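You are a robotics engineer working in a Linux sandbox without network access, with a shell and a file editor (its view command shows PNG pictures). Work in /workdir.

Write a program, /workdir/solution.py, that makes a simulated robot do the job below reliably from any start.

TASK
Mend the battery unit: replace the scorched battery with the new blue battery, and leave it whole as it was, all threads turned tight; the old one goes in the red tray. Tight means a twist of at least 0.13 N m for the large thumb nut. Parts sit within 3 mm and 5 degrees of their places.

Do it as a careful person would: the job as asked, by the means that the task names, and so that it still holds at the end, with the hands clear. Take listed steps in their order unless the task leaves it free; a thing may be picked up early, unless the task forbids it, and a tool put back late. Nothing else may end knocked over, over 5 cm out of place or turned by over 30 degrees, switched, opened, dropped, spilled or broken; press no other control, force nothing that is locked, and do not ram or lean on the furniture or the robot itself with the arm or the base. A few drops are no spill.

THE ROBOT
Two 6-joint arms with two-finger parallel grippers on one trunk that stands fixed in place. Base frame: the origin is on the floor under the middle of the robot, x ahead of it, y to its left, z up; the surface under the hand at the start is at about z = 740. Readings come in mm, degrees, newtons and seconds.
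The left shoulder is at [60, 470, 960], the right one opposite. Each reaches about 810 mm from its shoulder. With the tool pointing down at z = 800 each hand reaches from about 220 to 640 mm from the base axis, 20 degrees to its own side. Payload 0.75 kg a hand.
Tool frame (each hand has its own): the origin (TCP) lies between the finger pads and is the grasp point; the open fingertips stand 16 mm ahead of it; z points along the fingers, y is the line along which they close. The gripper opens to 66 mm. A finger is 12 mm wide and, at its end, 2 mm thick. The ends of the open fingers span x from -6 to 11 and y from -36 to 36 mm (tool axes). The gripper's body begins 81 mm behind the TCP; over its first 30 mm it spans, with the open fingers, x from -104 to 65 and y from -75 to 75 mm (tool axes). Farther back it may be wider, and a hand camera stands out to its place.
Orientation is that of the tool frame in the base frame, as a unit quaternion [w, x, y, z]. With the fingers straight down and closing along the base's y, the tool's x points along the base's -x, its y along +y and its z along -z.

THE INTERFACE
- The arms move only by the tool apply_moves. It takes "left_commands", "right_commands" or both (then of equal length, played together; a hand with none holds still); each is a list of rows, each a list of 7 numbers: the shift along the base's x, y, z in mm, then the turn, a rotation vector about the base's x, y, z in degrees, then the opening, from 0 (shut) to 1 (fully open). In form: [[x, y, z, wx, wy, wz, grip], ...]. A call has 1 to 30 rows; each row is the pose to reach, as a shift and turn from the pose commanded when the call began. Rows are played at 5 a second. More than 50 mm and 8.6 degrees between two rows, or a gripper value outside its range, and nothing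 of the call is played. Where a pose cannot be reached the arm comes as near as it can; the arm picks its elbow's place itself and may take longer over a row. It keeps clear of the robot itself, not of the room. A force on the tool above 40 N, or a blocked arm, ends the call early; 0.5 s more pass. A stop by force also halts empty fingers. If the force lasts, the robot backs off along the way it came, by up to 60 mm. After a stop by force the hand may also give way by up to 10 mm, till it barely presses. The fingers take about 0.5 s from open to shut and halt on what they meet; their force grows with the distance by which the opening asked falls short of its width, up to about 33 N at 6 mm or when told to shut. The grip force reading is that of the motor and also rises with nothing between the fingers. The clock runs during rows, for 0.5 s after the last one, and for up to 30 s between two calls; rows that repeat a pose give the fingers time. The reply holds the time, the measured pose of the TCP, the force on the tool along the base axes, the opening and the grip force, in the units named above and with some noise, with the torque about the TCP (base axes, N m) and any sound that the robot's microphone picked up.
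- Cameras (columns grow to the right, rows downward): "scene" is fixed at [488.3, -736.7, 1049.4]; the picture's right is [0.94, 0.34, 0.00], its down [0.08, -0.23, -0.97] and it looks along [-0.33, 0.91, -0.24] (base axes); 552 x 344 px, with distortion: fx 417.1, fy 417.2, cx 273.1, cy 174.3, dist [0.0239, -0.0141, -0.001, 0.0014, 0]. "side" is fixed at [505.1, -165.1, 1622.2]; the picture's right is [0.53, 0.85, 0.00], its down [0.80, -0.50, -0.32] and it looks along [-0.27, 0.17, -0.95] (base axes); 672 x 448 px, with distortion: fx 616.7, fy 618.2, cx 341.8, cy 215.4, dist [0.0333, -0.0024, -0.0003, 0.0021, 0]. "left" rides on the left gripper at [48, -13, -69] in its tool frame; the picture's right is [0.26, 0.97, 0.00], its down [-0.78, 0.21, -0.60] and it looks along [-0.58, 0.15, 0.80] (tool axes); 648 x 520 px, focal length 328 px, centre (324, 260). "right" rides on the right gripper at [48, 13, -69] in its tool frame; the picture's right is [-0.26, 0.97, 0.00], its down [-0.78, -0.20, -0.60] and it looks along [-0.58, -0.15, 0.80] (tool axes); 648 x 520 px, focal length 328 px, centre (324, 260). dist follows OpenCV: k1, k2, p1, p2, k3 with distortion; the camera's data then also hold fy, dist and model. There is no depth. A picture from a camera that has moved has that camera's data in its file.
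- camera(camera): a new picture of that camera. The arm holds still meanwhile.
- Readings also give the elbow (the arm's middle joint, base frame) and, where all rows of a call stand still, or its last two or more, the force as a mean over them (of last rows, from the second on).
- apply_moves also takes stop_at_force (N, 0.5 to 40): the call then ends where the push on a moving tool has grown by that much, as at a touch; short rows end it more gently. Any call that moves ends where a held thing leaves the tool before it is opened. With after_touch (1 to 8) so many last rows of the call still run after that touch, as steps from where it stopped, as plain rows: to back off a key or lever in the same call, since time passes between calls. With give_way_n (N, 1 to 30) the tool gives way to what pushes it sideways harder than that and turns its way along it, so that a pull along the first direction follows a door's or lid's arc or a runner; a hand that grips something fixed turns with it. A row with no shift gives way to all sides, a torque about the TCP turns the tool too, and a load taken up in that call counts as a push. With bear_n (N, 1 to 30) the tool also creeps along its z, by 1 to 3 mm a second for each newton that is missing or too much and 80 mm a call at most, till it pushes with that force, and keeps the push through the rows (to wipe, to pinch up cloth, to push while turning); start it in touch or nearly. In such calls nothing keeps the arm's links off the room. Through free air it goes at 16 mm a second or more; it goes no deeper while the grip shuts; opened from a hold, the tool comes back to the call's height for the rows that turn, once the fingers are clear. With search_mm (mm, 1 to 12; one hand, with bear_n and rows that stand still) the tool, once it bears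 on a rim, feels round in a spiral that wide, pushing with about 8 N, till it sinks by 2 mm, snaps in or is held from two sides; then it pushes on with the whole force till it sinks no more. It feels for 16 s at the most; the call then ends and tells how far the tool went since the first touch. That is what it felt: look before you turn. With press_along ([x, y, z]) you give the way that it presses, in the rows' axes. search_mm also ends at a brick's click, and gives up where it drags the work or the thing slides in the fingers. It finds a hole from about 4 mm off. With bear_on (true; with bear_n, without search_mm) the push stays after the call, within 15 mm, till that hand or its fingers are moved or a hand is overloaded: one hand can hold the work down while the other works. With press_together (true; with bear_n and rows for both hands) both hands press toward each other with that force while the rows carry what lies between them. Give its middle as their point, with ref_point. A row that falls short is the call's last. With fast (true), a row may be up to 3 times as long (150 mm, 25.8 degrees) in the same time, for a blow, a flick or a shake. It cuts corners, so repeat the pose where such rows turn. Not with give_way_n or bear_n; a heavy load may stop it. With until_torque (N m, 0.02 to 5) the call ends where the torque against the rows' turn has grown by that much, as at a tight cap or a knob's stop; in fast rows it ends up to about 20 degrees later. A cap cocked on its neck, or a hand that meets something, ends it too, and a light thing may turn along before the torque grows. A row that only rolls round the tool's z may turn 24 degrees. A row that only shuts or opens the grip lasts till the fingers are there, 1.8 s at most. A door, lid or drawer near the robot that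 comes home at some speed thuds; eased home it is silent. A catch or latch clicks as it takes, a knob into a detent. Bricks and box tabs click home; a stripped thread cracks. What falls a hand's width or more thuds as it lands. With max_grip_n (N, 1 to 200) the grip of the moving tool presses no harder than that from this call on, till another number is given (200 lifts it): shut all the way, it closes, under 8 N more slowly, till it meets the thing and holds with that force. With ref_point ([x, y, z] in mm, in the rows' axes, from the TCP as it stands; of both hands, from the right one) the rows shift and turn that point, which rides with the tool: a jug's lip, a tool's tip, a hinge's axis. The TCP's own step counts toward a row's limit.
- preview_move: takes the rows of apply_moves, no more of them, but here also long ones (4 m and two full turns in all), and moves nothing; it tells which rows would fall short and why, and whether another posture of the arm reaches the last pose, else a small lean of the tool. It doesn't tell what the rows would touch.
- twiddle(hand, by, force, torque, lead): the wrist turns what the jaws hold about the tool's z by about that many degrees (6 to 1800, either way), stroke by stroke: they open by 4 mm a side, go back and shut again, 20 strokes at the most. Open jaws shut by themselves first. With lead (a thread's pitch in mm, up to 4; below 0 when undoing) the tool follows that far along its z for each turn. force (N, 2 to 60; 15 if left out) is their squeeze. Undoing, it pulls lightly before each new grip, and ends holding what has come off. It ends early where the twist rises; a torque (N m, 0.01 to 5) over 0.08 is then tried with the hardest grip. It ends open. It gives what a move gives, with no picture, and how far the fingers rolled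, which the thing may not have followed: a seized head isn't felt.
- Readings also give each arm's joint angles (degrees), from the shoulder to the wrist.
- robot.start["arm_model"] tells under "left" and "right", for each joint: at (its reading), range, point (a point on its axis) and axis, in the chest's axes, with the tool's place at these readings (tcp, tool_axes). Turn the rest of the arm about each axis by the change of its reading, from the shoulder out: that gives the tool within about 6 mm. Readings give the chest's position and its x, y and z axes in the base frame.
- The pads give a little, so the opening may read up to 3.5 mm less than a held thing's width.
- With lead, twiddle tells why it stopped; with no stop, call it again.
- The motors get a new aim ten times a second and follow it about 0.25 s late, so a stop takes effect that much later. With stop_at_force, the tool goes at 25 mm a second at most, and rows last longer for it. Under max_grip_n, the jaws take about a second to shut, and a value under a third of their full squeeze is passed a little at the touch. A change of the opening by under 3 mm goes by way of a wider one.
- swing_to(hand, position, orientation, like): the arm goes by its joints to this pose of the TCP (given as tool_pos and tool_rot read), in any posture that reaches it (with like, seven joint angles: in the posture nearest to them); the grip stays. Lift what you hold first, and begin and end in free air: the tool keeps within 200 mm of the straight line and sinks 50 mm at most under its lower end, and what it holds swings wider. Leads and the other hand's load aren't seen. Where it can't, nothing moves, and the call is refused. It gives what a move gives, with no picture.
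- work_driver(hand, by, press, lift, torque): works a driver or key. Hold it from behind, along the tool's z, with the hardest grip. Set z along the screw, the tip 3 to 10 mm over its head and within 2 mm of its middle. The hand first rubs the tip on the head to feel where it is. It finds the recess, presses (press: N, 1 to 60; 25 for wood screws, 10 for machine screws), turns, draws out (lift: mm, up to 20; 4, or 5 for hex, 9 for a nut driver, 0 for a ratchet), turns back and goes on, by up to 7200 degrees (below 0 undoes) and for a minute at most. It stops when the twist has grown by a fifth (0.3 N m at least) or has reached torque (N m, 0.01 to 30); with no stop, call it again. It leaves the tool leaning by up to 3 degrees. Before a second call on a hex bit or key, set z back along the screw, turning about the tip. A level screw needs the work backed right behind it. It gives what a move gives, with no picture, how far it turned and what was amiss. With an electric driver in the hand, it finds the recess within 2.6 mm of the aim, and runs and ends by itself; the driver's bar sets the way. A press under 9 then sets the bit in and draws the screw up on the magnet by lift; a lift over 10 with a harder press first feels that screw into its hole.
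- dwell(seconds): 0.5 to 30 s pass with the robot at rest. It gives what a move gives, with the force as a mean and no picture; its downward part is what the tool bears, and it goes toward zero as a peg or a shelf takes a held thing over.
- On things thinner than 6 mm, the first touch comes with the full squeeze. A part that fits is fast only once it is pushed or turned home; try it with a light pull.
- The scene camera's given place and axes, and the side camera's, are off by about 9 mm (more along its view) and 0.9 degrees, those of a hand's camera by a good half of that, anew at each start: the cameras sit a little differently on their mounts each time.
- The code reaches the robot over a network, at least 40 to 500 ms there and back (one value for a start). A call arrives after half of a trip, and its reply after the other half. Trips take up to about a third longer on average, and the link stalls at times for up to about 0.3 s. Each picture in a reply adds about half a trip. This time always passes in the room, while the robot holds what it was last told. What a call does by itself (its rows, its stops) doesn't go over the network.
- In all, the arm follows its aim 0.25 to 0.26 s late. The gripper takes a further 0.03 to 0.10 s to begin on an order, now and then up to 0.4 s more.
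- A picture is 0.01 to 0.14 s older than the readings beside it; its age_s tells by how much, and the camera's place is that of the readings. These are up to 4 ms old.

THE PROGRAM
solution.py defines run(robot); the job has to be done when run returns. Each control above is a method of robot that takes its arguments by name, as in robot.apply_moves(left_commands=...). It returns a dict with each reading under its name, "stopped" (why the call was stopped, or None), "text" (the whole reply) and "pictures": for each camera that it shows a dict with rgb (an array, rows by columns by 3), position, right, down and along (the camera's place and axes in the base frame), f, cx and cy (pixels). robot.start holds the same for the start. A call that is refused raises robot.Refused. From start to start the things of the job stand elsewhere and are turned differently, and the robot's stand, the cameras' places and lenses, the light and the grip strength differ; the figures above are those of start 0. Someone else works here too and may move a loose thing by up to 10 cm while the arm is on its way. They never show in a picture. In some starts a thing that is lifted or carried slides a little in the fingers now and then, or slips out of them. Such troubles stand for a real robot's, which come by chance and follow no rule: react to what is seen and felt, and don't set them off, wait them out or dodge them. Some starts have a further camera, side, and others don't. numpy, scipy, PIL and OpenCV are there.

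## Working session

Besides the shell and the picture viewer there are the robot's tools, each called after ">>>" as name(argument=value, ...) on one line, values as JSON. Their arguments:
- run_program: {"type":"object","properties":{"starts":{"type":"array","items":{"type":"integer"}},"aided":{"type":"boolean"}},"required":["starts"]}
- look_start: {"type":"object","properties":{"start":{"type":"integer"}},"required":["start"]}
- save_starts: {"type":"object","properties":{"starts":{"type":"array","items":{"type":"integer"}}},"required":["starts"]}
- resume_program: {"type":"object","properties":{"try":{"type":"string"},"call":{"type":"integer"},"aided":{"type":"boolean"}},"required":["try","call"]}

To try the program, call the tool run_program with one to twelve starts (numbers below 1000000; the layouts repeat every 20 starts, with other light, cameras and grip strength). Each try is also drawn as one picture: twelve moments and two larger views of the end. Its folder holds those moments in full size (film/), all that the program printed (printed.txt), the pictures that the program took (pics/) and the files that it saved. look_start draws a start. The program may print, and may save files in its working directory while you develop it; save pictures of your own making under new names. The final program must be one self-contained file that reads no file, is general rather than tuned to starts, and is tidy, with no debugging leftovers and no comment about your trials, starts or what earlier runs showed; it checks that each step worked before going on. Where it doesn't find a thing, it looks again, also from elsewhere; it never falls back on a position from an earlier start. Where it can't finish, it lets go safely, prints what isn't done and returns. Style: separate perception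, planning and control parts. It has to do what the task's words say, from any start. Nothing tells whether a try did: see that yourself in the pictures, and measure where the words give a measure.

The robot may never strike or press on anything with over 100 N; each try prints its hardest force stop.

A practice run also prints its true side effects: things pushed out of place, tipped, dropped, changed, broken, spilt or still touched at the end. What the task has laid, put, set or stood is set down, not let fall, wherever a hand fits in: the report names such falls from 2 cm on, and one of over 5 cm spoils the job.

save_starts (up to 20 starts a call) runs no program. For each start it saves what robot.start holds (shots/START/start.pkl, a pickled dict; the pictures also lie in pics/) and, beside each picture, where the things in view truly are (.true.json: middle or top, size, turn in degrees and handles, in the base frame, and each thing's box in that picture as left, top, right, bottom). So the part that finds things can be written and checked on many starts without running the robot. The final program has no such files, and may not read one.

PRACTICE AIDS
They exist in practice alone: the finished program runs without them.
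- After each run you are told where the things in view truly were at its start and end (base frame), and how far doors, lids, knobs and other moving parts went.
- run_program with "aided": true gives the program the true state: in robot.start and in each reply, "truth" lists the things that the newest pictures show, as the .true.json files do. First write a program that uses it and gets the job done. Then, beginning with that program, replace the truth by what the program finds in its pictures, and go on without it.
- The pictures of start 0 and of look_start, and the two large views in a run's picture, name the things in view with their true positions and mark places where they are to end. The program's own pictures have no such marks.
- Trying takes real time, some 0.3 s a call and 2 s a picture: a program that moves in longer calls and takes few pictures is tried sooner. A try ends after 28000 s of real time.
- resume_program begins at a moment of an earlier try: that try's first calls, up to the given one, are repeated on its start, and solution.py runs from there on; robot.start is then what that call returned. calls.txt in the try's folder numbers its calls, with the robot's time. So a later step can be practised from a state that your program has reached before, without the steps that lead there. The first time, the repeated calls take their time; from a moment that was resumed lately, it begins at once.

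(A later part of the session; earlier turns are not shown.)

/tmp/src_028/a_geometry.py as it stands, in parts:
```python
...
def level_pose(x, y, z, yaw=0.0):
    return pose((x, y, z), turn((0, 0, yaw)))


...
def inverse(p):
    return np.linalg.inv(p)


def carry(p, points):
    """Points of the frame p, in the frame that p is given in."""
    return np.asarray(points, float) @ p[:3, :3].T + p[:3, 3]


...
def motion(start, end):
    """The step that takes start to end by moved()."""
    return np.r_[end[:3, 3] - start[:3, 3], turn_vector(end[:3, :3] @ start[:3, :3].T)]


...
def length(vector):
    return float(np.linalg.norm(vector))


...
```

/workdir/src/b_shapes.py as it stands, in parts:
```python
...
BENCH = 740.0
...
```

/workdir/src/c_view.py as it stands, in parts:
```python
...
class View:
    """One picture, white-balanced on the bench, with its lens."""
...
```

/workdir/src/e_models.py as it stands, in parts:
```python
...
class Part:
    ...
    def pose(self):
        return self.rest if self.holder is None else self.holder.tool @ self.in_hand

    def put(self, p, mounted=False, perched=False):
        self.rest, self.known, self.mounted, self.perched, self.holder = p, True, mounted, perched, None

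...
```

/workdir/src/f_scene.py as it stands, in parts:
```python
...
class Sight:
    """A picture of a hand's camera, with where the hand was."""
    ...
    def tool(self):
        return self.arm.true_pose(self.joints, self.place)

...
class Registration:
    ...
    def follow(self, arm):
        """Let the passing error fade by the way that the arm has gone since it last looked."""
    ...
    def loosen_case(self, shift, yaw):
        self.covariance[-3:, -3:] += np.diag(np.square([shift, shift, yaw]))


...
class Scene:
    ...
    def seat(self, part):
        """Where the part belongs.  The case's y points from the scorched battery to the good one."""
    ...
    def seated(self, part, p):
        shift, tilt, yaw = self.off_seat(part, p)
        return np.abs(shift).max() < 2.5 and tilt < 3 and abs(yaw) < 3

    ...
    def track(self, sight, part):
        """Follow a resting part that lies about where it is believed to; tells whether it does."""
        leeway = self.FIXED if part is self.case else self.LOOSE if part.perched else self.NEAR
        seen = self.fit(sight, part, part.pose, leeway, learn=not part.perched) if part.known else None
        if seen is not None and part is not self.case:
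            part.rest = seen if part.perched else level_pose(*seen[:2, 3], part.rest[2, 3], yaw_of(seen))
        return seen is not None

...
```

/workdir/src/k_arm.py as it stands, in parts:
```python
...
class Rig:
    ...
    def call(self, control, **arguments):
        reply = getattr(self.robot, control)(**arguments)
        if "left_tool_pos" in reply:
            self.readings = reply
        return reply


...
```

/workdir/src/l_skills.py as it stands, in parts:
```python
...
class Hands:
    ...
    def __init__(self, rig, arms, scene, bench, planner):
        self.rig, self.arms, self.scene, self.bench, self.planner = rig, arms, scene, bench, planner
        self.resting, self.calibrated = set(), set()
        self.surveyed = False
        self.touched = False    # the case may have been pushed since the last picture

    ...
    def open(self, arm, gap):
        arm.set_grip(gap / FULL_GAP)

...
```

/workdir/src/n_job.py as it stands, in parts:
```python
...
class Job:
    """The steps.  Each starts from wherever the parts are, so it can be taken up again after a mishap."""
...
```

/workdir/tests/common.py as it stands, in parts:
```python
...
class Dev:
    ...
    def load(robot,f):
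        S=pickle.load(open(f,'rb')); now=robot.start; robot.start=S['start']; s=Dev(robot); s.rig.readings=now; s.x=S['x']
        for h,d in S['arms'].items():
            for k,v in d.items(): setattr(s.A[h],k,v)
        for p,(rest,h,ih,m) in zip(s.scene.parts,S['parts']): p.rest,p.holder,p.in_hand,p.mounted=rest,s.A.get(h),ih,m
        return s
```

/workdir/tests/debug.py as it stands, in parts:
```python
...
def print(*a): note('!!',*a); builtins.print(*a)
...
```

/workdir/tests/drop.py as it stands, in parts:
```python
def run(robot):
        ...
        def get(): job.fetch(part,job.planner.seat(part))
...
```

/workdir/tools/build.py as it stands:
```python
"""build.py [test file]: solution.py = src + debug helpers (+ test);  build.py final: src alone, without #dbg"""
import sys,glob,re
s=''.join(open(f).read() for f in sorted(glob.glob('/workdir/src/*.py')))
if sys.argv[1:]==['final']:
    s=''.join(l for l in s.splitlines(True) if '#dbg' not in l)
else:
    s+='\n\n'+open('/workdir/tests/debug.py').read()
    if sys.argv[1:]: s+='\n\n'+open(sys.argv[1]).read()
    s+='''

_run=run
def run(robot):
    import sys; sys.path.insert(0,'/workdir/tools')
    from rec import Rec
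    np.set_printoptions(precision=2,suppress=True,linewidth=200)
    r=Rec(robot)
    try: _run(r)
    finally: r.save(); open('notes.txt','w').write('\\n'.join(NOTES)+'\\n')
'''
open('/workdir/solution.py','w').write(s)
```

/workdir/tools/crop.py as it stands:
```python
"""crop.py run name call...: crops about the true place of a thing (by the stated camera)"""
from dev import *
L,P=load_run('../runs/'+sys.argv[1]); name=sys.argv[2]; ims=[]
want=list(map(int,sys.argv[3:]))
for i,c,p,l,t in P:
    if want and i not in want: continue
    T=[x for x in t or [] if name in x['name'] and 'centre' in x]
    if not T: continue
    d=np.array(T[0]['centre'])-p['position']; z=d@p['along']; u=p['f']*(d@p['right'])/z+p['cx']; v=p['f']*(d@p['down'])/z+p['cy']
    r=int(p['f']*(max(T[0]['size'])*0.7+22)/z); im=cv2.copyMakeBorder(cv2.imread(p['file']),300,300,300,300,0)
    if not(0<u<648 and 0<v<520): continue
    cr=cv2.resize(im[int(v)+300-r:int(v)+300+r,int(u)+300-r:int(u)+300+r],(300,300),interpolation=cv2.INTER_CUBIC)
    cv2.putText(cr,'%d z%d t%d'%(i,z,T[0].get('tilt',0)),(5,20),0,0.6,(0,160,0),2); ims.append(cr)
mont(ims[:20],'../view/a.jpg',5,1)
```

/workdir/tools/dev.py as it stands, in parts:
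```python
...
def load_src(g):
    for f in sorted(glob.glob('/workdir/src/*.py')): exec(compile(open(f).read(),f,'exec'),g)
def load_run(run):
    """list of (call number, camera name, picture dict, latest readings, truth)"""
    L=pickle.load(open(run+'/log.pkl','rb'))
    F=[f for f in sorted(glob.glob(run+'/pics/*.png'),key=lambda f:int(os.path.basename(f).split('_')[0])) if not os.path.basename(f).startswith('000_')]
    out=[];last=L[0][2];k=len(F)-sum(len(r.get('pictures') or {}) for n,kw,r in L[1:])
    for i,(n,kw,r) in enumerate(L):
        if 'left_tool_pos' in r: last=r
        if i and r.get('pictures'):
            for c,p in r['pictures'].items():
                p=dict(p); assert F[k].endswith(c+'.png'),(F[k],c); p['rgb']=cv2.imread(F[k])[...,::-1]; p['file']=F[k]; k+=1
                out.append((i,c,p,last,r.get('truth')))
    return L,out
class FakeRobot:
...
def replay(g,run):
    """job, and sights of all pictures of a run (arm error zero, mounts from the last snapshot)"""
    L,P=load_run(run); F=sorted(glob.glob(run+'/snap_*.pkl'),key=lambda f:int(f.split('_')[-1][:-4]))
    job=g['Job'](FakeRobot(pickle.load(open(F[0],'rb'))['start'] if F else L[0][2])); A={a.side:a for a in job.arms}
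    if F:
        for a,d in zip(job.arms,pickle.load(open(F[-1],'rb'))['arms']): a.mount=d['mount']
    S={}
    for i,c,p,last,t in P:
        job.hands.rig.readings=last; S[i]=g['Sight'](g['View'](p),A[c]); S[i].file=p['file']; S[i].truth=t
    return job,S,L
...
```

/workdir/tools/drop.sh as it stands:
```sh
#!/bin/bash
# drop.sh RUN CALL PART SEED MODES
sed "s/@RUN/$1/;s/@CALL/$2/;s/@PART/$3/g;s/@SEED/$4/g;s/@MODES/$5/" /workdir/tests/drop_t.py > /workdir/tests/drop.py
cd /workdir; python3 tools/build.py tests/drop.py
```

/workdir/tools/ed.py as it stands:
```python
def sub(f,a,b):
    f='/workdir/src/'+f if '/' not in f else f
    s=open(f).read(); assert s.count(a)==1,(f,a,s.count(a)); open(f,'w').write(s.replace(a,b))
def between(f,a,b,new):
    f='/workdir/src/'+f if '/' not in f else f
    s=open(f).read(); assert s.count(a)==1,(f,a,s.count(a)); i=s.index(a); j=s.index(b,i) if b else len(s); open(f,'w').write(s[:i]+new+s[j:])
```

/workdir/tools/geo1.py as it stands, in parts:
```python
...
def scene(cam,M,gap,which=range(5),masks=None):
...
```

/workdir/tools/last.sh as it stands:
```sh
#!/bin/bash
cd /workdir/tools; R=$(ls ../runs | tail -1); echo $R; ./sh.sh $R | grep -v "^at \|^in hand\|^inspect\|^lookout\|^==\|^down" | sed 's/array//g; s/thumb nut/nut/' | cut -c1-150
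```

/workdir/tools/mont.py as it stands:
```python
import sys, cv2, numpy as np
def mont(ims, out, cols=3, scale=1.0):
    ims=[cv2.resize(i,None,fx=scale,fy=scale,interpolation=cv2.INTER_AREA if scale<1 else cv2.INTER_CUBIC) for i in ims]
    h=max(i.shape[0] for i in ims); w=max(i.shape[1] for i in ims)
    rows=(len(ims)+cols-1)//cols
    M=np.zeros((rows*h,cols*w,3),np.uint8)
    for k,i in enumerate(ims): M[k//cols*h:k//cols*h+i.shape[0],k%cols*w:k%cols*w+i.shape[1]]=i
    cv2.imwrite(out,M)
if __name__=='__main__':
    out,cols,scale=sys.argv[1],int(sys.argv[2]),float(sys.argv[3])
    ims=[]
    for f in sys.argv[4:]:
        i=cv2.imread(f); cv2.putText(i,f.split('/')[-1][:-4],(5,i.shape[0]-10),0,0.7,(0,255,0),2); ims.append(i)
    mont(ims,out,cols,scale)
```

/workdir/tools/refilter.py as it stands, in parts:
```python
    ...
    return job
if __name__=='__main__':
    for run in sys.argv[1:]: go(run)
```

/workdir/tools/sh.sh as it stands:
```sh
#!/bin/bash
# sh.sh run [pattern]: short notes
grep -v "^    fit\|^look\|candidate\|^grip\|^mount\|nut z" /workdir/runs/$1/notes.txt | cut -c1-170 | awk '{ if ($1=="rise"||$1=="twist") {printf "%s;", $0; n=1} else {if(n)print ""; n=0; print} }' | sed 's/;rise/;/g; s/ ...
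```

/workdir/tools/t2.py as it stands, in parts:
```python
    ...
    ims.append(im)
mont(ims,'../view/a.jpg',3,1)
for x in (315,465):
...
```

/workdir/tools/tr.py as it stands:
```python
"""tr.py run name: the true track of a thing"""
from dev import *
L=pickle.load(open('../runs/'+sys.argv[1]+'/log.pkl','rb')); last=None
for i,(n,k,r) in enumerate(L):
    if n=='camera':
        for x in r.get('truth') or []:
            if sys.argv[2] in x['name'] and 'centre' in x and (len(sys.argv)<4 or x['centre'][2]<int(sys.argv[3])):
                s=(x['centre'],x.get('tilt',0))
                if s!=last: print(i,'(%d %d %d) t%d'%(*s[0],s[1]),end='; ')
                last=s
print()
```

```bash
cd /workdir/tools; ./last.sh; python3 tr.py 038_start9 nut 800 | cut -c1-1500
```

```text
038_start9
fetch nut 0 right False 580 roll -99.00 tilt 0.00
DROPPED u30,0 [485.98 -48.92 799.83]
AIDED [508.0, -33.0, 770.0] 180 0 call 33
fetch nut 180 right True 1849 roll -52.00 tilt 32.00
take over 55 call 52 [ 1.74  1.72 -5.31 -1.49 -0.57 -0.02]
take over 30 call 54 [ 0.12 -0.02 -0.4  -0.51  0.63 -0.  ]
take over 16 call 56 [ 0.19  0.74 -0.35 -0.7   0.32 -0.  ]
taker at [-0.4  -0.77 -0.23 -0.05 -0.07  0.  ]
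park nut [-100.   10.    6.] 89.83 976.65
fetch nut 0 right False 581 roll 35.00 tilt 0.00
DROPPED b52 [417.8  -52.79 818.34]
AIDED [424.0, -45.0, 770.0] 0 1 call 110
fetch nut 0 right True 690 roll -49.00 tilt 0.17
park nut [-100.  -20.    6.] -0.13 675.58
fetch nut 0 right False 578 roll -53.00 tilt 0.00
DROPPED u-25,40 [435.76  -2.25 795.32]
AIDED [434.0, -5.0, 779.0] 0 1 call 155
fetch nut 0 right True 754 roll -7.00 tilt 16.27
park nut [-100.  -20.    6.] 0.06 705.08
fetch nut 0 right False 576 roll -53.00 tilt 0.00
DROPPED b48 [414.48 -52.72 819.93]
AIDED [345.0, 0.0, 746.0] 180 1 call 208
fetch nut 180 right True 674 roll -59.00 tilt 0.00
take over 55 call 227 [-1.77  2.75 -5.87 -0.3  -0.3  -0.  ]
take over 30 call 229 [0.03 0.15 0.63 0.06 0.19 0.  ]
take over 16 call 231 [ 0.3  -0.37  0.71  0.12 -0.58 -0.  ]
taker at [-0.04  0.74 -0.16  0.01  0.3  -0.08]
park nut [-100.   10.    6.] 134.66 955.31
fetch nut 0 right False 581 roll 80.00 tilt 0.00
DROPPED u0,-45 [463.75 -85.72 801.55]
AIDED [462.0, -88.0, 789.0] 0 1 call 283
fetch nut 0 right True 679 roll -43.00 tilt 0.41
park nut [-100.  -20.    6.] -0.12 675.24
fetch nut 0 right False 576 roll -53.00 tilt 0.00
DROPPED u-42,-10 [421.12 -51.32 803.15]
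AIDED [415.0, -49.0, 770.0] 0 1 call 328
fetch nut 0 right True 674 roll -50.00 tilt 0.09
park nut [-100.  -20.    6.] -0.20 675.28
fetch nut 0 right False 577 roll -54.00 tilt 0.00
3 (353 -71 746) t0; 13 (353 -70 781) t0; 20 (508 -33 770) t180; 68 (365 -28 773) t2; 73 (367 -32 746) t0; 84 (367 -33 779) t0; 97 (424 -45 770) t0; 121 (365 -63 780) t1; 126 (365 -59 746) t0; 135 (365 -57 779) t0; 142 (434 -5 779) t0; 170 (365 -59 781) t1; 175 (367 -57 746) t0; 184 (367 -57 781) t0; 195 (358 -67 746) t180; 202 (345 0 746) t180; 220 (344 1 781) t180; 243 (365 -30 775) t1; 248 (367 -33 746) t0; 262 (364 -37 779) t1; 270 (462 -88 789) t0; 292 (459 -89 794) t1; 294 (366 -60 779) t2; 299 (364 -60 746) t0; 308 (364 -60 780) t1; 315 (415 -49 770) t0; 337 (415 -49 794) t0; 339 (366 -61 780) t1; 344 (364 -60 746) t0; 353 (363 -63 779) t1; 
```

```bash
cd /workdir/tools; ./drop.sh 028_start11 88 nut 100 "['u-28,3','b50','u22,-36','b56','u0,25','u-20,66','b60','u35,20']"
```

```text
(no output)
```

>>> resume_program(try="028_start11", call=88, aided=true)

```text
start 11: the program ran to its end; ended at 409 s after 127 calls; force stops 0; side effects: none; picture: runs/039_start11/film.png
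truly, at the start (base frame, mm): blue battery middle [465.0, -6.0, 763.0], turned -90.0 degrees; blue battery middle [515.0, 169.0, 749.0], turned 36.0 degrees; yellow clamp bar middle [465.0, -40.0, 778.0], turned -90.0 degrees; large thumb nut middle [465.0, -40.0, 789.0], turned -90.0 degrees; scorched battery middle [465.0, -74.0, 763.0], turned -90.0 degrees; red tray top [423.0, -196.0, 744.0], turned -84.0 degrees; red tray middle [423.0, -196.0, 753.0], turned -84.0 degrees; battery unit case middle [465.0, -40.0, 765.0], turned -90.0 degrees; red plug middle [501.0, -410.0, 746.0], turned -90.0 degrees; red lead middle [415.0, -460.0, 743.0]; insulating tape middle [595.0, 40.0, 749.0], turned -90.0 degrees; parts bin middle [690.0, -100.0, 802.0], turned -90.0 degrees; pencil middle [685.0, -245.0, 744.0], turned 8.0 degrees; small screw middle [649.0, 129.0, 756.0], turned 70.0 degrees; small screw middle [661.0, 171.0, 756.0], turned -24.0 degrees; steel parts dish middle [670.0, 150.0, 761.0], turned -90.0 degrees
truly, at the end (base frame, mm): blue battery middle [466.0, -4.0, 763.0], turned -90.0 degrees; blue battery middle [515.0, 169.0, 749.0], turned 36.0 degrees; yellow clamp bar middle [466.0, -39.0, 778.0], turned -90.0 degrees; large thumb nut middle [155.0, -71.0, 57.0], turned 22.0 degrees; scorched battery middle [466.0, -72.0, 763.0], turned -90.0 degrees; red tray top [423.0, -196.0, 744.0], turned -84.0 degrees; battery unit case middle [465.0, -38.0, 765.0], turned -90.0 degrees; red tray middle [423.0, -196.0, 753.0], turned -84.0 degrees; insulating tape middle [595.0, 40.0, 749.0], turned -90.0 degrees; parts bin middle [690.0, -100.0, 802.0], turned -90.0 degrees; small screw middle [649.0, 129.0, 756.0], turned 70.0 degrees; used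 adapter board middle [745.0, -85.0, 748.0], turned -104.0 degrees; pencil middle [685.0, -245.0, 744.0], turned 8.0 degrees; small screw middle [681.0, 140.0, 756.0], turned 23.0 degrees; steel parts dish middle [670.0, 150.0, 761.0], turned -90.0 degrees; small screw middle [661.0, 171.0, 756.0], turned -24.0 degrees
truly, parts that move: cell tester's contact clip turns from 0 (shut) to 100 (open) degrees: -0 at the start, -0 to -0 on the way, -0 at the end; tester's TEST key slides from 0 (shut) to 2 (open) mm: -0 at the start, -0 to -0 on the way, -0 at the end
Trying to find: the thumb nut is nowhere to be seen.
Trying to find: row 1 steps farther than a row can; nothing moved.
Trying to find: row 1 steps farther than a row can; nothing moved.
Trying to find: row 1 steps farther than a row can; nothing moved.
Trying to find: row 1 steps farther than a row can; nothing moved.
Trying to find: row 1 steps farther than a row can; nothing moved.
```

```bash
cd /workdir/tools; ./last.sh | grep -v "take over\|taker"; python3 tr.py 039_start11 nut 800 | cut -c1-1500
```

```text
039_start11
fetch nut 0 right False 580 roll -98.00 tilt 0.00
DROPPED u-28,3 [437.91 -36.11 804.98]
AIDED [436.0, -36.0, 770.0] 0 1 call 30
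fetch nut 0 right True 762 roll -54.00 tilt 16.25
park nut [-110.  -30.    6.] -0.26 712.43
fetch nut 0 right False 581 roll -54.00 tilt 0.00
DROPPED b50 [408.9  -59.56 820.55]
AIDED [155.0, -71.0, 57.0] 90 0 call 78
AIDED [155.0, -71.0, 57.0] 90 0 call 97
AIDED [155.0, -71.0, 57.0] 90 0 call 116
!! Trying to find: the nut is nowhere to be seen.
!! Trying to find: row 1 steps farther than a row can; nothing moved.
!! Trying to find: row 1 steps farther than a row can; nothing moved.
!! Trying to find: row 1 steps farther than a row can; nothing moved.
!! Trying to find: row 1 steps farther than a row can; nothing moved.
!! Trying to find: row 1 steps farther than a row can; nothing moved.
3 (356 -68 746) t0; 10 (358 -68 781) t0; 17 (436 -36 770) t0; 45 (359 -68 782) t3; 50 (359 -66 746) t0; 59 (359 -67 780) t0; 72 (155 -71 57) t90; 
```

```bash
cd /workdir/tools; cat rec.py; python3 - <<'E'
from dev import *
L=pickle.load(open('../runs/039_start11/log.pkl','rb'))
for i,(n,k,r) in enumerate(L):
    if i>112 and n!='camera':
        rows=k.get('left_commands') or k.get('right_commands')
        print(i,n,[x for x in k if 'comm' in x],len(rows) if rows else k, np.array(rows[-1]) if rows else '',r.get('stopped'),np.array(r['right_joint angles']),np.array(r['left_joint angles']))
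E
tail -12 ../runs/039_start11/calls.txt | cut -c1-200; tail -20 ../runs/039_start11/notes.txt
```

```text
import pickle
class Rec:
    """Development wrapper: records every call and reply."""
    def __init__(s, robot):
        s._r=robot; s.start=robot.start; s.Refused=robot.Refused; s.log=[('start',{},robot.start)]
    def __getattr__(s, name):
        f=getattr(s._r,name)
        def call(**k):
            r=f(**k); s.log.append((name,k,r)); return r
        return call
    def save(s):
        import copy
        out=[]
        for n,k,r in s.log:
            r=dict(r)
            if r.get('pictures'): r['pictures']={c:{a:b for a,b in p.items() if a!='rgb'} for c,p in r['pictures'].items()}
            out.append((n,k,r))
        pickle.dump(out,open('log.pkl','wb'))
113 apply_moves ['right_commands'] 9 [116.57  39.86   0.51   0.22  -0.01  -0.23   1.  ] None [ 21.5  26.8   0.   46.9  -1.3 108.   25.7] [ 29.9 -13.1   0.  116.8   0.2  77.6  29.9]
115 apply_moves ['right_commands'] 27 [-343.34  210.85 -289.37   -0.78    1.14   91.51    1.  ] None [ 76.3  17.9   0.  107.5  -1.6  55.9  -9.4] [ 30.  -13.2   0.  116.9   0.2  77.6  29.9]
117 apply_moves ['right_commands'] 24 [230.59  30.93  96.82   1.4   -1.52 -90.9    1.  ] None [51.8 36.8  0.  57.5 -1.6 87.2 55.4] [ 30.  -13.3   0.  117.    0.2  77.5  29.9]
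119 apply_moves ['right_commands'] 10 [69.28 -0.19 -4.06 -0.42  0.47 -0.18  1.  ] None [ 46.4  56.2   0.   22.   -1.6 104.   50.5] [ 30.  -13.3   0.  117.    0.2  77.5  29.9]
121 apply_moves ['right_commands'] 11 [-71.23   1.9   15.16   1.41  -1.14   0.41   1.  ] None [ 47.1  56.8   0.   13.6  -1.6 110.7  50.9] [ 30.  -13.3   0.  117.    0.2  77.5  29.9]
199 390.1 s apply_moves
200 390.2 s camera
201 392.6 s apply_moves
202 392.7 s camera
203 398.3 s apply_moves
204 398.4 s camera
205 404.6 s apply_moves
206 404.7 s camera
207 407.4 s apply_moves
208 407.4 s camera
209 408.5 s apply_moves
210 408.5 s camera
    fit thumb nut 90 0.00 0 [-0.  0.  0.  0.  0. -0.] [6.42 7.41 1.3 ] 0.00
    fit thumb nut 90 0.00 0 [0. 0. 0. 0. 0. 0.] [7.09 6.76 1.3 ] 0.00
AIDED [155.0, -71.0, 57.0] 90 0 call 116
!! Trying to find: the thumb nut is nowhere to be seen.
== find 1 call 116 t 398.30
lookout right thumb nut call 118
    fit case 0 0.98 350 [-0.24 -0.49 -0.32 -0.19  0.22  0.09] [0.21 0.14 0.34] 0.80
lookout right thumb nut call 120
    fit case 0 0.95 414 [ 0.02 -0.28 -0.12 -0.09  0.16  0.02] [0.11 0.12 0.3 ] 0.68
!! Trying to find: row 1 steps farther than a row can; nothing moved.
== find 2 call 120 t 407.40
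lookout right thumb nut call 122
    fit case 0 0.69 303 [ 7.28  7.11  2.46  1.51 -1.78  0.11] [0.21 0.2  0.5 ] 8.45
!! Trying to find: row 1 steps farther than a row can; nothing moved.
== find 3 call 122 t 408.50
!! Trying to find: row 1 steps farther than a row can; nothing moved.
== find 4 call 122 t 408.50
!! Trying to find: row 1 steps farther than a row can; nothing moved.
== find 5 call 122 t 408.50
!! Trying to find: row 1 steps farther than a row can; nothing moved.
```

```bash
cd /workdir/tools; python3 - <<'E'
from dev import *
L=pickle.load(open('../runs/039_start11/log.pkl','rb'))
for i in (119,121):
    n,k,r=L[i]; print(np.array(k['right_commands'])[:4]); print(r['text'][:700]); print(r.keys())
import re,collections
C=collections.Counter()
for f in glob.glob('../runs/0[23]*/log.pkl'):
    for n,k,r in pickle.load(open(f,'rb')):
        if n=='apply_moves':
            t=r['text'].split('time_s')[0]; C[re.sub(r'[-\d.]+','#',t)[:260]]+=1
for t,c in C.most_common(): print(c,repr(t))
E
```

```text
[[18.62 -1.84 28.22 -0.82  0.32  0.12  1.  ]
 [35.52 -1.29 17.46 -0.69  0.38  0.02  1.  ]
 [52.4  -0.74  6.7  -0.55  0.42 -0.08  1.  ]
 [69.28 -0.19 -4.06 -0.42  0.47 -0.18  1.  ]]
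time_s: 407.4
left_tool_pos: [299.0, 331.2, 995.0]
left_tool_rot: [-0.01, 0.0, 1.0, 0.004]
left_wrist_force: [3.5, -1.3, -0.2]
left_mean force: [3.09, -1.44, -0.08]
left_ft_torque: [0.06, 0.05, -0.06]
left_finger_gap: 66.0
left_gripper_force: 0.0
left_joint angles: [30.0, -13.3, 0.0, 117.0, 0.2, 77.5, 29.9]
left_elbow: [50.3, 475.9, 1266.0]
right_tool_pos: [456.1, -62.2, 939.1]
right_tool_rot: [-0.003, 0.039, 0.999, -0.023]
right_wrist_force: [-11.4, -11.6, -1.3]
right_mean force: [-10.88, -11.71, -2.18]
right_ft_torque: [0.17, -0.21, -0.01]
right_finger_gap: 66.0
right_gripper_force: 0.0
right_joint angles: [46.4, 56.2, 0.0, 22.0, -1.6, 104.0, 50.5]
right_elbow: [255.0, -266.0, 1077.1]
righ
dict_keys(['stopped', 'text', 'time_s', 'left_tool_pos', 'left_tool_rot', 'left_wrist_force', 'left_mean force', 'left_ft_torque', 'left_finger_gap', 'left_gripper_force', 'left_joint angles', 'left_elbow', 'right_tool_pos', 'right_tool_rot', 'right_wrist_force', 'right_mean force', 'right_ft_torque', 'right_finger_gap', 'right_gripper_force', 'right_joint angles', 'right_elbow', "right joints allow a turn about the tool's z of", 'chest position', 'chest axes', 'truth', 'pictures'])
[[-14.15   1.09  47.63   0.45  -0.84  -0.19   1.  ]
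 [-28.46   1.25  39.48   0.68  -0.94  -0.02   1.  ]
 [-42.73   1.44  31.36   0.91  -1.02   0.14   1.  ]
 [-56.99   1.66  23.25   1.16  -1.09   0.29   1.  ]]
time_s: 408.5
left_tool_pos: [299.0, 331.2, 995.0]
left_tool_rot: [-0.01, 0.0, 1.0, 0.004]
left_wrist_force: [2.9, -1.0, 0.3]
left_ft_torque: [0.04, 0.08, 0.0]
left_finger_gap: 66.0
left_gripper_force: 0.0
left_joint angles: [30.0, -13.3, 0.0, 117.0, 0.2, 77.5, 29.9]
left_elbow: [50.3, 475.9, 1266.0]
right_tool_pos: [446.8, -61.6, 975.4]
right_tool_rot: [0.004, 0.038, 0.999, -0.016]
right_wrist_force: [-2.8, -4.2, 1.2]
right_ft_torque: [0.09, -0.12, 0.02]
right_finger_gap: 66.0
right_gripper_force: 0.0
right_joint angles: [47.1, 56.8, 0.0, 13.6, -1.6, 110.7, 50.9]
right_elbow: [253.1, -262.0, 1074.2]
right hand out of reach, approached as far as the arm can: row 1 (row 1: the arm is stretche
dict_keys(['stopped', 'text', 'time_s', 'left_tool_pos', 'left_tool_rot', 'left_wrist_force', 'left_ft_torque', 'left_finger_gap', 'left_gripper_force', 'left_joint angles', 'left_elbow', 'right_tool_pos', 'right_tool_rot', 'right_wrist_force', 'right_ft_torque', 'right_finger_gap', 'right_gripper_force', 'right_joint angles', 'right_elbow', 'right hand out of reach, approached as far as the arm can', "right joints allow a turn about the tool's z of", 'chest position', 'chest axes', 'truth', 'pictures'])
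5750 ''
```

```bash
cd /workdir/tools; python3 - <<'E'
from dev import *
import re,collections
C=collections.Counter()
for f in sorted(glob.glob('../runs/0[23]*/log.pkl')):
    for i,(n,k,r) in enumerate(pickle.load(open(f,'rb'))):
        for key in r:
            C[key]+=1
            if 'reach' in key or 'short' in key: print(f,i,key,r[key][:400])
print({k:c for k,c in C.items() if not k.startswith(('left_','right_'))})
E
```

```text
../runs/027_start2/log.pkl 286 left hand out of reach, approached as far as the arm can row 1 (row 1: joint 6 at its end (1 is at the shoulder); short by 2.0 mm and 4.0 degrees)
../runs/027_start3/log.pkl 293 right hand out of reach, approached as far as the arm can row 1 (row 1: joint 6 at its end (1 is at the shoulder); short by 1.0 mm and 4.0 degrees)
../runs/027_start7/log.pkl 326 right hand out of reach, approached as far as the arm can row 1 (row 1: joint 6 at its end (1 is at the shoulder); short by 1.0 mm and 4.0 degrees)
../runs/031_start10/log.pkl 13 left hand out of reach, approached as far as the arm can row 15 (row 15: joint 2, 5 at its end (1 is at the shoulder); short by 6.0 mm and 6.0 degrees)
../runs/039_start11/log.pkl 77 right hand out of reach, approached as far as the arm can row 17 (row 17: the arm would meet the robot's body; short by 26.0 mm and 0.0 degrees)
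../runs/039_start11/log.pkl 96 right hand out of reach, approached as far as the arm can row 18 (row 18: the arm would meet the robot's body; short by 25.0 mm and 0.0 degrees)
../runs/039_start11/log.pkl 115 right hand out of reach, approached as far as the arm can row 21 (row 21: the arm would meet the robot's body; short by 27.0 mm and 0.0 degrees)
../runs/039_start11/log.pkl 121 right hand out of reach, approached as far as the arm can row 1 (row 1: the arm is stretched; short by 13.0 mm and 0.0 degrees)
{'stopped': 7666, 'text': 7666, 'time_s': 6039, 'chest position': 6039, 'chest axes': 6039, 'truth': 7666, 'pictures': 7666, 'arm_model': 35, "left joints allow a turn about the tool's z of": 3086, 'taken': 1637, "right joints allow a turn about the tool's z of": 2665, 'stops so far': 397, 'stopped in row 2 (right hand)': 1, 'stopped in row 6 (left hand)': 1, 'stopped in row 12 (left hand)': 1, 'stopped in row 1 (left hand)': 2, 'the left tool went since the first touch': 6, 'stopped in row 3 (left hand)': 4, 'left hand out of reach, approached as far as the arm can': 2, 'right hand out of reach, approached as far as the arm can': 6, 'stopped in row 27 (right hand)': 1, 'stopped in row 8 (right hand)': 3, 'stopped in row 14 (right hand)': 1, 'stopped in row 7 (left hand)': 1, 'stopped in row 12 (right hand)': 1, 'stopped in row 11 (right hand)': 1, 'stopped in row 20 (left hand)': 1, 'stopped in row 9 (right hand)': 1, 'heard': 1}
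```

```bash
cd /workdir/tools; python3 - <<'E'
from ed import *
between('k_arm.py','    def _play(self','        self.lead = np.clip(self.aim - self.joints - slack','''    def _spaced(self, aims):
        """The aims, with more put in wherever a step is longer than a row may be."""
        spaced, forward = [], self.kinematics.forward
        for before, aim in zip([self.aim] + aims, aims):
            step = motion(forward(before)[0], forward(aim)[0])
            turning = 8.0 if np.abs(aim - before)[:5].max() > 0.01 else 23.0
            count = int(max(length(step[:3]) / 46, length(step[3:]) / turning)) + 1
            spaced += list(np.linspace(before, aim, count + 1)[1:])
        return spaced

    def _play(self, aims, **options):
        """Send joint aims as rows; returns why a call was stopped or fell short, or None."""
        slack, aims = self.aim - self.joints - self.lead, self._spaced(aims)
        for first in range(0, len(aims), 30):
            origin, part = self.kinematics.forward(self.aim)[0], aims[first:first + 30]
            rows = [[*motion(origin, self.kinematics.forward(aim)[0]).tolist(), self.grip] for aim in part]
            reply = self.rig.call("apply_moves", **{f"{self.side}_commands": rows}, **options)
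            stopped = reply["stopped"] or next((name for name in reply if "out of reach" in name), None)
            self.aim = part[-1]
            if stopped:
                self.aim, self.lead = self.joints + self.sag, np.zeros(6)
                return stopped
''')
E
cat slips.py; python3 slips.py 2>&1 | tail -40 | cut -c1-220
```

```text
"""slips.py run...: the calls around each slip and the true state after it"""
import pickle,sys,numpy as np
for run in sys.argv[1:]:
    L=pickle.load(open('/workdir/runs/'+run+'/log.pkl','rb'))
    for i,(n,k,r) in enumerate(L):
        if r.get('stopped') and ('left the tool' in r['stopped'] or 'force' in r['stopped']):
            side='left' if 'left hand' in r['stopped'] else 'right'
            j=i
            while j>0 and not (L[j][1].get('max_grip_n')): j-=1
            print('##',run,i,r['stopped'][:70],'| gripped at call',j,'t',L[j][2].get('time_s'),'pos',L[j][2].get(side+'_tool_pos'),'| stop t',r['time_s'],'pos',r[side+'_tool_pos'])
            for m in range(j+1,i+1):
                if L[m][0]!='camera': print('     ',m,len(L[m][1].get(side+'_commands',[])),L[m][2]['time_s'],L[m][2][side+'_tool_pos'],L[m][2][side+'_finger_gap'])
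            before={}
            for m in range(i,0,-1):
                if L[m][0]=='camera':
                    before={(t['name']):t for t in L[m][2].get('truth') or [] if 'centre' in t}; break
            for m in range(i,min(i+12,len(L))):
                if L[m][0]=='camera':
                    for t in L[m][2].get('truth') or []:
                        if 'centre' in t and any(w in t['name'] for w in('battery','nut','clamp','tray')) and (t.get('tilt') or t['name'] in before and np.abs(np.array(before[t['name']]['centre'])-t['centre']).max()>3): print('   ->',m,t['name'],t['centre'],t['yaw'],'tilt',t.get('tilt'))
                    break
```

```bash
cd /workdir/tools; ls ../runs | tr '\n' ' '; echo; python3 slips.py $(ls ../runs | grep "^02[0-8]") 2>&1 | grep -v "^      " | cut -c1-200
```

```text
002_start0 003_start0 004_start0 004_start20 005_start4 005_start5 006_start5 007_start4 007_start5 008_start4 008_start5 009_start4 010_start0 011_start0 012_start0 012_start5 013_start0 013_start5 014_start0 015_start0 015_start4 016_start0 017_start0 018_start0 019_start0 020_start0 021_start0 022_start1 022_start19 022_start4 022_start5 023_start1 023_start19 023_start4 024_start1 025_start1 026_start1 027_start2 027_start3 027_start6 027_start7 028_start10 028_start11 028_start12 028_start13 028_start8 028_start9 029_start8 030_start8 031_start10 032_start10 033_start10 034_start10 035_start9 036_start11 037_start14 037_start15 037_start16 037_start17 037_start18 038_start9 039_start11 
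## 022_start1 277 stopped in row 2 (right hand): the force on the tool passed its limit  | gripped at call 231 t 486.2 pos [300.8, 34.6, 761.9] | stop t 591.9 pos [409.8, -23.7, 788.7]
   -> 282 blue battery [416.0, 46.0, 763.0] -90.0 tilt 0
   -> 282 blue battery [430.0, -23.0, 802.0] -90.0 tilt 11
## 023_start1 302 stopped in row 6 (left hand): the held thing left the tool; the comman | gripped at call 300 t 635.3 pos [417.4, 10.3, 801.7] | stop t 638.4 pos [405.3, 1.6, 802.0]
   -> 306 blue battery [419.0, 42.0, 763.0] -96.0 tilt 0
## 023_start1 310 stopped in row 12 (left hand): the held thing left the tool; the comma | gripped at call 308 t 647.3 pos [417.9, 12.3, 799.7] | stop t 651.6 pos [427.3, 20.9, 799.8]
   -> 314 blue battery [445.0, 40.0, 763.0] -141.0 tilt 0
   -> 314 blue battery [392.0, -3.0, 763.0] -141.0 tilt 0
   -> 314 yellow clamp bar [419.0, 18.0, 778.0] -141.0 tilt 0
   -> 314 large thumb nut [419.0, 19.0, 789.0] 5.0 tilt 0
   -> 314 battery unit case [419.0, 19.0, 765.0] -141.0 tilt 0
## 023_start1 324 stopped in row 1 (left hand): the held thing left the tool; the comman | gripped at call 320 t 671.9 pos [423.3, 22.3, 802.0] | stop t 676.4 pos [418.5, 15.3, 803.1]
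   -> 327 blue battery [442.0, 47.0, 763.0] -142.0 tilt 0
   -> 327 blue battery [389.0, 5.0, 763.0] -142.0 tilt 0
   -> 327 yellow clamp bar [416.0, 26.0, 778.0] -142.0 tilt 0
   -> 327 large thumb nut [416.0, 26.0, 789.0] 5.0 tilt 0
   -> 327 battery unit case [416.0, 26.0, 765.0] -142.0 tilt 0
## 027_start6 85 stopped in row 27 (right hand): the held thing left the tool; the comm | gripped at call 77 t 148.2 pos [364.9, -90.7, 805.1] | stop t 166.9 pos [394.6, -205.9, 795.2]
   -> 90 blue battery [365.0, -56.0, 763.0] -90.0 tilt 0
   -> 90 large thumb nut [385.0, -220.0, 751.0] -78.0 tilt 90
## 027_start7 119 stopped in row 8 (right hand): the held thing left the tool; the comma | gripped at call 117 t 243.8 pos [343.5, -117.4, 781.3] | stop t 249.0 pos [343.1, -116.9, 823.8]
   -> 124 blue battery [364.0, -56.0, 763.0] -90.0 tilt 0
   -> 124 scorched battery [361.0, -125.0, 769.0] -88.0 tilt 9
## 027_start7 175 stopped in row 8 (right hand): the held thing left the tool; the comma | gripped at call 171 t 371.8 pos [274.0, 38.3, 763.5] | stop t 380.3 pos [264.7, 32.2, 821.3]
   -> 181 blue battery [364.0, -56.0, 763.0] -90.0 tilt 0
   -> 181 blue battery [272.0, 20.0, 749.0] -41.0 tilt 0
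## 027_start7 212 stopped in row 14 (right hand): the held thing left the tool; the comm | gripped at call 208 t 453.8 pos [424.6, -265.1, 758.5] | stop t 463.4 pos [361.9, -91.3, 812.3]
   -> 216 blue battery [364.0, -56.0, 763.0] -90.0 tilt 0
   -> 216 yellow clamp bar [399.0, -178.0, 767.0] -85.0 tilt 17
## 028_start12 107 stopped in row 1 (left hand): the force on the tool passed its limit a | gripped at call 99 t 199.6 pos [317.4, 15.3, 791.4] | stop t 216.2 pos [264.3, 186.9, 757.3]
   -> 109 blue battery [314.0, 46.0, 763.0] -90.0 tilt 0
   -> 109 yellow clamp bar [264.0, 182.0, 745.0] -89.0 tilt 0
## 028_start12 176 stopped in row 7 (left hand): the held thing left the tool; the comman | gripped at call 174 t 357.1 pos [265.4, 187.7, 758.6] | stop t 362.0 pos [266.9, 185.1, 796.4]
   -> 180 blue battery [314.0, 46.0, 763.0] -90.0 tilt 0
## 028_start13 125 stopped in row 12 (right hand): the held thing left the tool; the comm | gripped at call 121 t 250.2 pos [348.7, -24.2, 782.2] | stop t 259.5 pos [312.1, -132.3, 809.8]
   -> 130 blue battery [365.0, 45.0, 763.0] -90.0 tilt 0
   -> 130 scorched battery [358.0, -103.0, 749.0] 72.0 tilt 180
   -> 130 red tray [314.0, -168.0, 753.0] -107.0 tilt 0
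## 028_start8 121 stopped in row 11 (right hand): the held thing left the tool; the comm | gripped at call 119 t 254.1 pos [347.8, -75.1, 776.4] | stop t 259.9 pos [347.0, -76.4, 822.0]
   -> 126 blue battery [365.0, -6.0, 763.0] -90.0 tilt 0
   -> 126 scorched battery [356.0, -73.0, 769.0] -90.0 tilt 10
## 028_start8 158 stopped in row 20 (left hand): the held thing left the tool; the comma | gripped at call 154 t 339.0 pos [326.5, 145.6, 760.7] | stop t 350.1 pos [257.1, -37.5, 795.1]
   -> 164 blue battery [365.0, -6.0, 763.0] -90.0 tilt 0
   -> 164 blue battery [259.0, -7.0, 749.0] 0.0 tilt 0
## 028_start8 228 stopped in row 9 (right hand): the held thing left the tool; the comma | gripped at call 226 t 497.0 pos [268.5, -110.4, 755.7] | stop t 502.6 pos [270.9, -108.2, 793.6]
   -> 232 blue battery [366.0, -4.0, 763.0] -90.0 tilt 0
   -> 232 large thumb nut [224.0, -103.0, 746.0] 69.0 tilt 180
```

```bash
cd /workdir/tools; grep "^inspect\|AIDED" ../runs/038_start9/notes.txt | tr '\n' ';' | cut -c1-900; python3 crop.py 038_start9 nut 29 31 33 37 106 108 110 151 153 155 204 206 208 279 281 283 324 326 328 330
```

```text
inspect right thumb nut [508. -33. 770.] call 33;AIDED [508.0, -33.0, 770.0] 180 0 call 33;inspect right thumb nut [424. -45. 770.] call 110;AIDED [424.0, -45.0, 770.0] 0 1 call 110;inspect right thumb nut [434.  -5. 779.] call 155;AIDED [434.0, -5.0, 779.0] 0 1 call 155;inspect right thumb nut [358. -67. 746.] call 208;AIDED [345.0, 0.0, 746.0] 180 1 call 208;inspect right thumb nut [462. -88. 789.] call 283;AIDED [462.0, -88.0, 789.0] 0 1 call 283;inspect right thumb nut [415. -49. 770.] call 328;AIDED [415.0, -49.0, 770.0] 0 1 call 328;
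```

View /workdir/view/a.jpg

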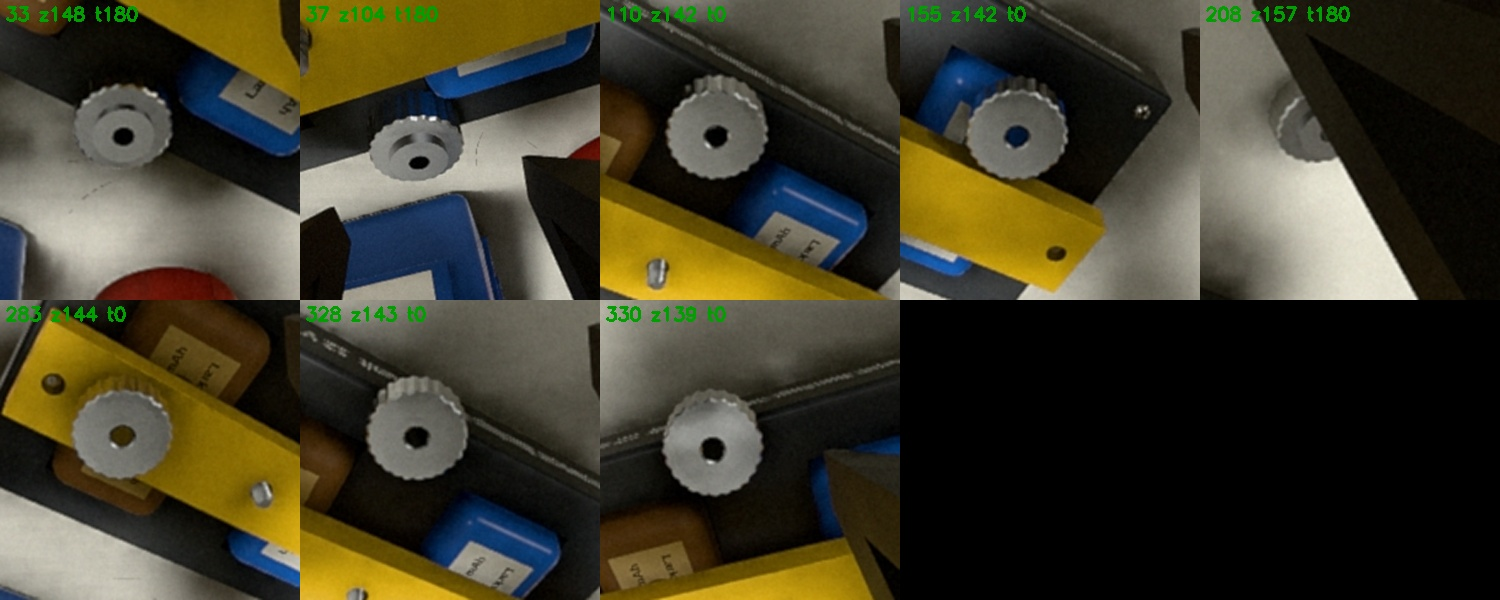

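```bash
cd /workdir/tools; cat > ds.py <<'E'
"""ds.py run...: replay a run's pictures with the parts put where they truly were; cache the samples"""
from dev import *
g={'note':lambda *a:None}; load_src(g); globals().update({k:v for k,v in g.items() if k[0]!='_'})
def build(run):
    L,P=load_run('../runs/'+run); F=sorted(glob.glob('../runs/'+run+'/snap_*.pkl'),key=lambda f:int(f.split('_')[-1][:-4]))
    if not F: return
    snaps={int(f.split('_')[-1][:-4]):pickle.load(open(f,'rb')) for f in F}; first=snaps[min(snaps)]
    out=[]; job=Job(FakeRobot(first['start'])); sc=job.scene; A={a.side:a for a in job.arms}; seen={}; at=None
    for i,c,p,last,t in P:
        k=max([k for k in snaps if k<i] or [min(snaps)]); S=snaps[k]
        if not S['surveyed']: continue
        job.hands.rig.readings=last; arm=A[c]
        if k!=at:
            at=k
            for a,d in zip(job.arms,S['arms']): a.mount,a.error=d['mount'],d['error']
            sc.registration.covariance=S['cov'].copy()
            sc.case.put(S['parts'][0][0]['rest'],True)
        T=[x for x in t or [] if 'centre' in x]
        def find(w): return [x for x in T if w in x['name']]
        for x in find('unit case'): seen['case']=x
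        if 'case' not in seen: continue
        tc=level_pose(*seen['case']['centre'][:2],BENCH,seen['case']['yaw']+90); shift=sc.case.pose@inverse(tc)
        truth={}
        for key,w in (('nut','thumb nut'),('bar','clamp bar'),('old','scorched'),('tray','red tray')):
            for x in find(w): truth[key]=x
        for x in find('blue battery'):
            if length(carry(inverse(tc),x['centre'])[:2]-(0,34))>6: truth['new']=x
        seen.update(truth); states={}
        sc.good.put(sc.seat(sc.good),True)
        for key in ('nut','bar','old','new','tray'):
            part=getattr(sc,key); part.known=False; part.mounted=False; part.holder=None
            if key not in seen: continue
            x=seen[key]; q=shift@level_pose(*x['centre'],x['yaw']+(0 if key=='tray' and False else 90 if key in('bar','old','new','tray') else 0))
            held=any(length(a.tool[:3,3]-q[:3,3])<32 and a.grip is not None and float(last[a.side+'_gripper_force'])>8 for a in job.arms)
            if key in truth: truth[key]=dict(x,place=q,held=held)
            if not held and key!='nut' and x.get('tilt',0)<3:
                m=key!='tray' and sc.seated(part,q); part.put(sc.seat(part) if m else q,m)
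        sc.registration.loosen_case(0.7,0.5); sc.registration.follow(arm)
        sight=Sight(View(p),arm); before=sc.case.pose; ok=sc.track(sight,sc.case); d=sc.case.pose@inverse(before)
        for x in truth.values(): x['place']=d@x['place']
        out.append(dict(run=run,call=i,side=c,pic={k:v for k,v in p.items() if k!='rgb'},readings={k:v for k,v in last.items() if k not in('pictures','truth','text')},error=arm.error.copy(),mount=arm.mount,
            cov=sc.registration.covariance.copy(),parts=[(q.rest,q.known,q.mounted) for q in sc.parts],truth=truth,tracked=ok,camera=sight.camera,tool=sight.tool))
    pickle.dump((first['start'],out),open('/tmp/ds/%s.pkl'%run,'wb')); print(run,len(out),sum(s['tracked'] for s in out))
def samples(pattern='*'):
    for f in sorted(glob.glob('/tmp/ds/%s.pkl'%pattern)):
        start,out=pickle.load(open(f,'rb'))
        for s in out: s['start']=start; yield s
def revive(s):
    job=Job(FakeRobot(s['start'])); job.hands.rig.readings=s['readings']; arm={a.side:a for a in job.arms}[s['side']]; arm.error,arm.mount=s['error'].copy(),s['mount']
    job.scene.registration.covariance=s['cov'].copy()
    for q,(r,k,m) in zip(job.scene.parts,s['parts']): q.rest,q.known,q.mounted=r,k,m
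    return job,Sight(View(dict(s['pic'],rgb=cv2.imread(s['pic']['file'])[...,::-1])),arm)
if __name__=='__main__':
    os.makedirs('/tmp/ds',exist_ok=True)
    for r in sys.argv[1:]: build(r)
E
python3 - <<'E'
import pickle
L=pickle.load(open('/workdir/runs/028_start13/log.pkl','rb'))
for t in L[130][2]['truth']:
    if any(w in t['name'] for w in('battery','nut','clamp','tray')): print({k:v for k,v in t.items() if k!='box'})
S=pickle.load(open('/workdir/runs/028_start13/'+sorted(__import__('os').listdir('/workdir/runs/028_start13'))[-1],'rb'))
import numpy as np
for p in S['parts']: r=p[0]['rest']; print(r[:3,3].round(),np.degrees(np.arctan2(r[1,0],r[0,0])).round())
E
```

```text
{'name': 'blue battery', 'centre': [365.0, 45.0, 763.0], 'size': [37.0, 68.0, 19.0], 'yaw': -90.0, 'tilt': 0, 'foot_top_z': [754.0, 773.0]}
{'name': 'blue battery', 'centre': [261.0, 137.0, 749.0], 'size': [37.0, 68.0, 19.0], 'yaw': -113.0, 'tilt': 0, 'foot_top_z': [740.0, 759.0]}
{'name': 'yellow clamp bar', 'centre': [395.0, 222.0, 745.0], 'size': [148.0, 28.0, 10.0], 'yaw': -61.0, 'tilt': 0, 'foot_top_z': [740.0, 750.0]}
{'name': 'large thumb nut', 'centre': [367.0, 149.0, 746.0], 'size': [24.0, 24.0, 12.0], 'yaw': -95.0, 'tilt': 0, 'foot_top_z': [740.0, 752.0]}
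{'name': 'scorched battery', 'centre': [358.0, -103.0, 749.0], 'size': [37.0, 68.0, 19.0], 'yaw': 72.0, 'tilt': 180, 'foot_top_z': [740.0, 759.0]}
{'name': 'red tray', 'top': [314.0, -168.0, 744.0], 'size': [96.0, 116.0], 'yaw': -107.0}
{'name': 'red tray', 'centre': [314.0, -168.0, 753.0], 'size': [105.0, 125.0, 26.0], 'yaw': -107.0, 'tilt': 0, 'foot_top_z': [740.0, 766.0]}
{'name': 'battery unit case', 'centre': [365.0, 11.0, 765.0], 'size': [152.0, 100.0, 50.0], 'yaw': -90.0, 'tilt': 0, 'foot_top_z': [740.0, 790.0]}Traceback (most recent call last):
  File "<stdin>", line 5, in <module>
_pickle.UnpicklingError: invalid load key, '"'.
```

```bash
cd /workdir/tools; (python3 ds.py 027_start2 027_start6 027_start7 028_start8 028_start9 028_start10 029_start8 031_start10 > /tmp/ds1.txt 2>&1 &  python3 ds.py 027_start3 028_start11 028_start12 028_start13 033_start10 034_start10 038_start9 039_start11 032_start10 030_start8 > /tmp/ds2.txt 2>&1; wait); cat /tmp/ds1.txt /tmp/ds2.txt | tail -30
cat > nutset.py <<'E'
from ds import *
def nutset(pattern='*',near=200):
    for s in samples(pattern):
        t=s['truth'].get('nut')
        if not t or t['held'] or t['centre'][2]<700: continue
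        c=t['place'][:3,3]; case=s['parts'][0][0]
        if length(c[:2]-case[:2,3])<3 and c[2]>785: continue
        q=carry(inverse(s['camera']),c); u=q[:2]/q[2]*s['pic']['f']+(324,260)
        if length(q)<near and 40<u[0]<608 and 40<u[1]<480: yield s,t,c,u,length(q)
if __name__=='__main__':
    ims=[]; import collections; C=collections.Counter()
    for s,t,c,u,d in nutset():
        C[s['run'],t['tilt']]+=1
        if t['tilt']>3:
            r=int(s['pic']['f']*24/d); im=cv2.copyMakeBorder(cv2.imread(s['pic']['file']),200,200,200,200,0); x,y=u.astype(int)+200
            cr=cv2.resize(im[y-r:y+r,x-r:x+r],(200,200),interpolation=cv2.INTER_CUBIC); cv2.putText(cr,'%s %d t%d'%(s['run'][:3],s['call'],t['tilt']),(3,14),0,0.5,(0,200,0),1); ims.append(cr)
    print(dict(C)); mont(ims[:40],'../view/a.jpg',8,1)
E
python3 nutset.py
```

```text
027_start2 50 36
027_start6 105 89
027_start7 61 49
028_start8 44 38
028_start9 51 41
028_start10 51 39
031_start10 15 11
027_start3 45 39
028_start11 52 39
028_start12 51 43
028_start13 95 82
033_start10 54 37
034_start10 26 24
038_start9 95 91
039_start11 38 29
032_start10 3 3
030_start8 9 9
{('027_start2', 0): 8, ('027_start3', 0): 6, ('027_start6', 90): 20, ('027_start7', 0): 11, ('028_start10', 0): 7, ('028_start11', 0): 9, ('028_start12', 0): 11, ('028_start13', 0): 3, ('028_start8', 0): 8, ('028_start9', 0): 15, ('030_start8', 0): 3, ('031_start10', 0): 5, ('031_start10', 90): 3, ('032_start10', 0): 2, ('033_start10', 0): 8, ('033_start10', 90): 3, ('033_start10', 180): 13, ('034_start10', 0): 2, ('034_start10', 180): 8, ('038_start9', 0): 45, ('038_start9', 180): 9, ('039_start11', 0): 10}
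```

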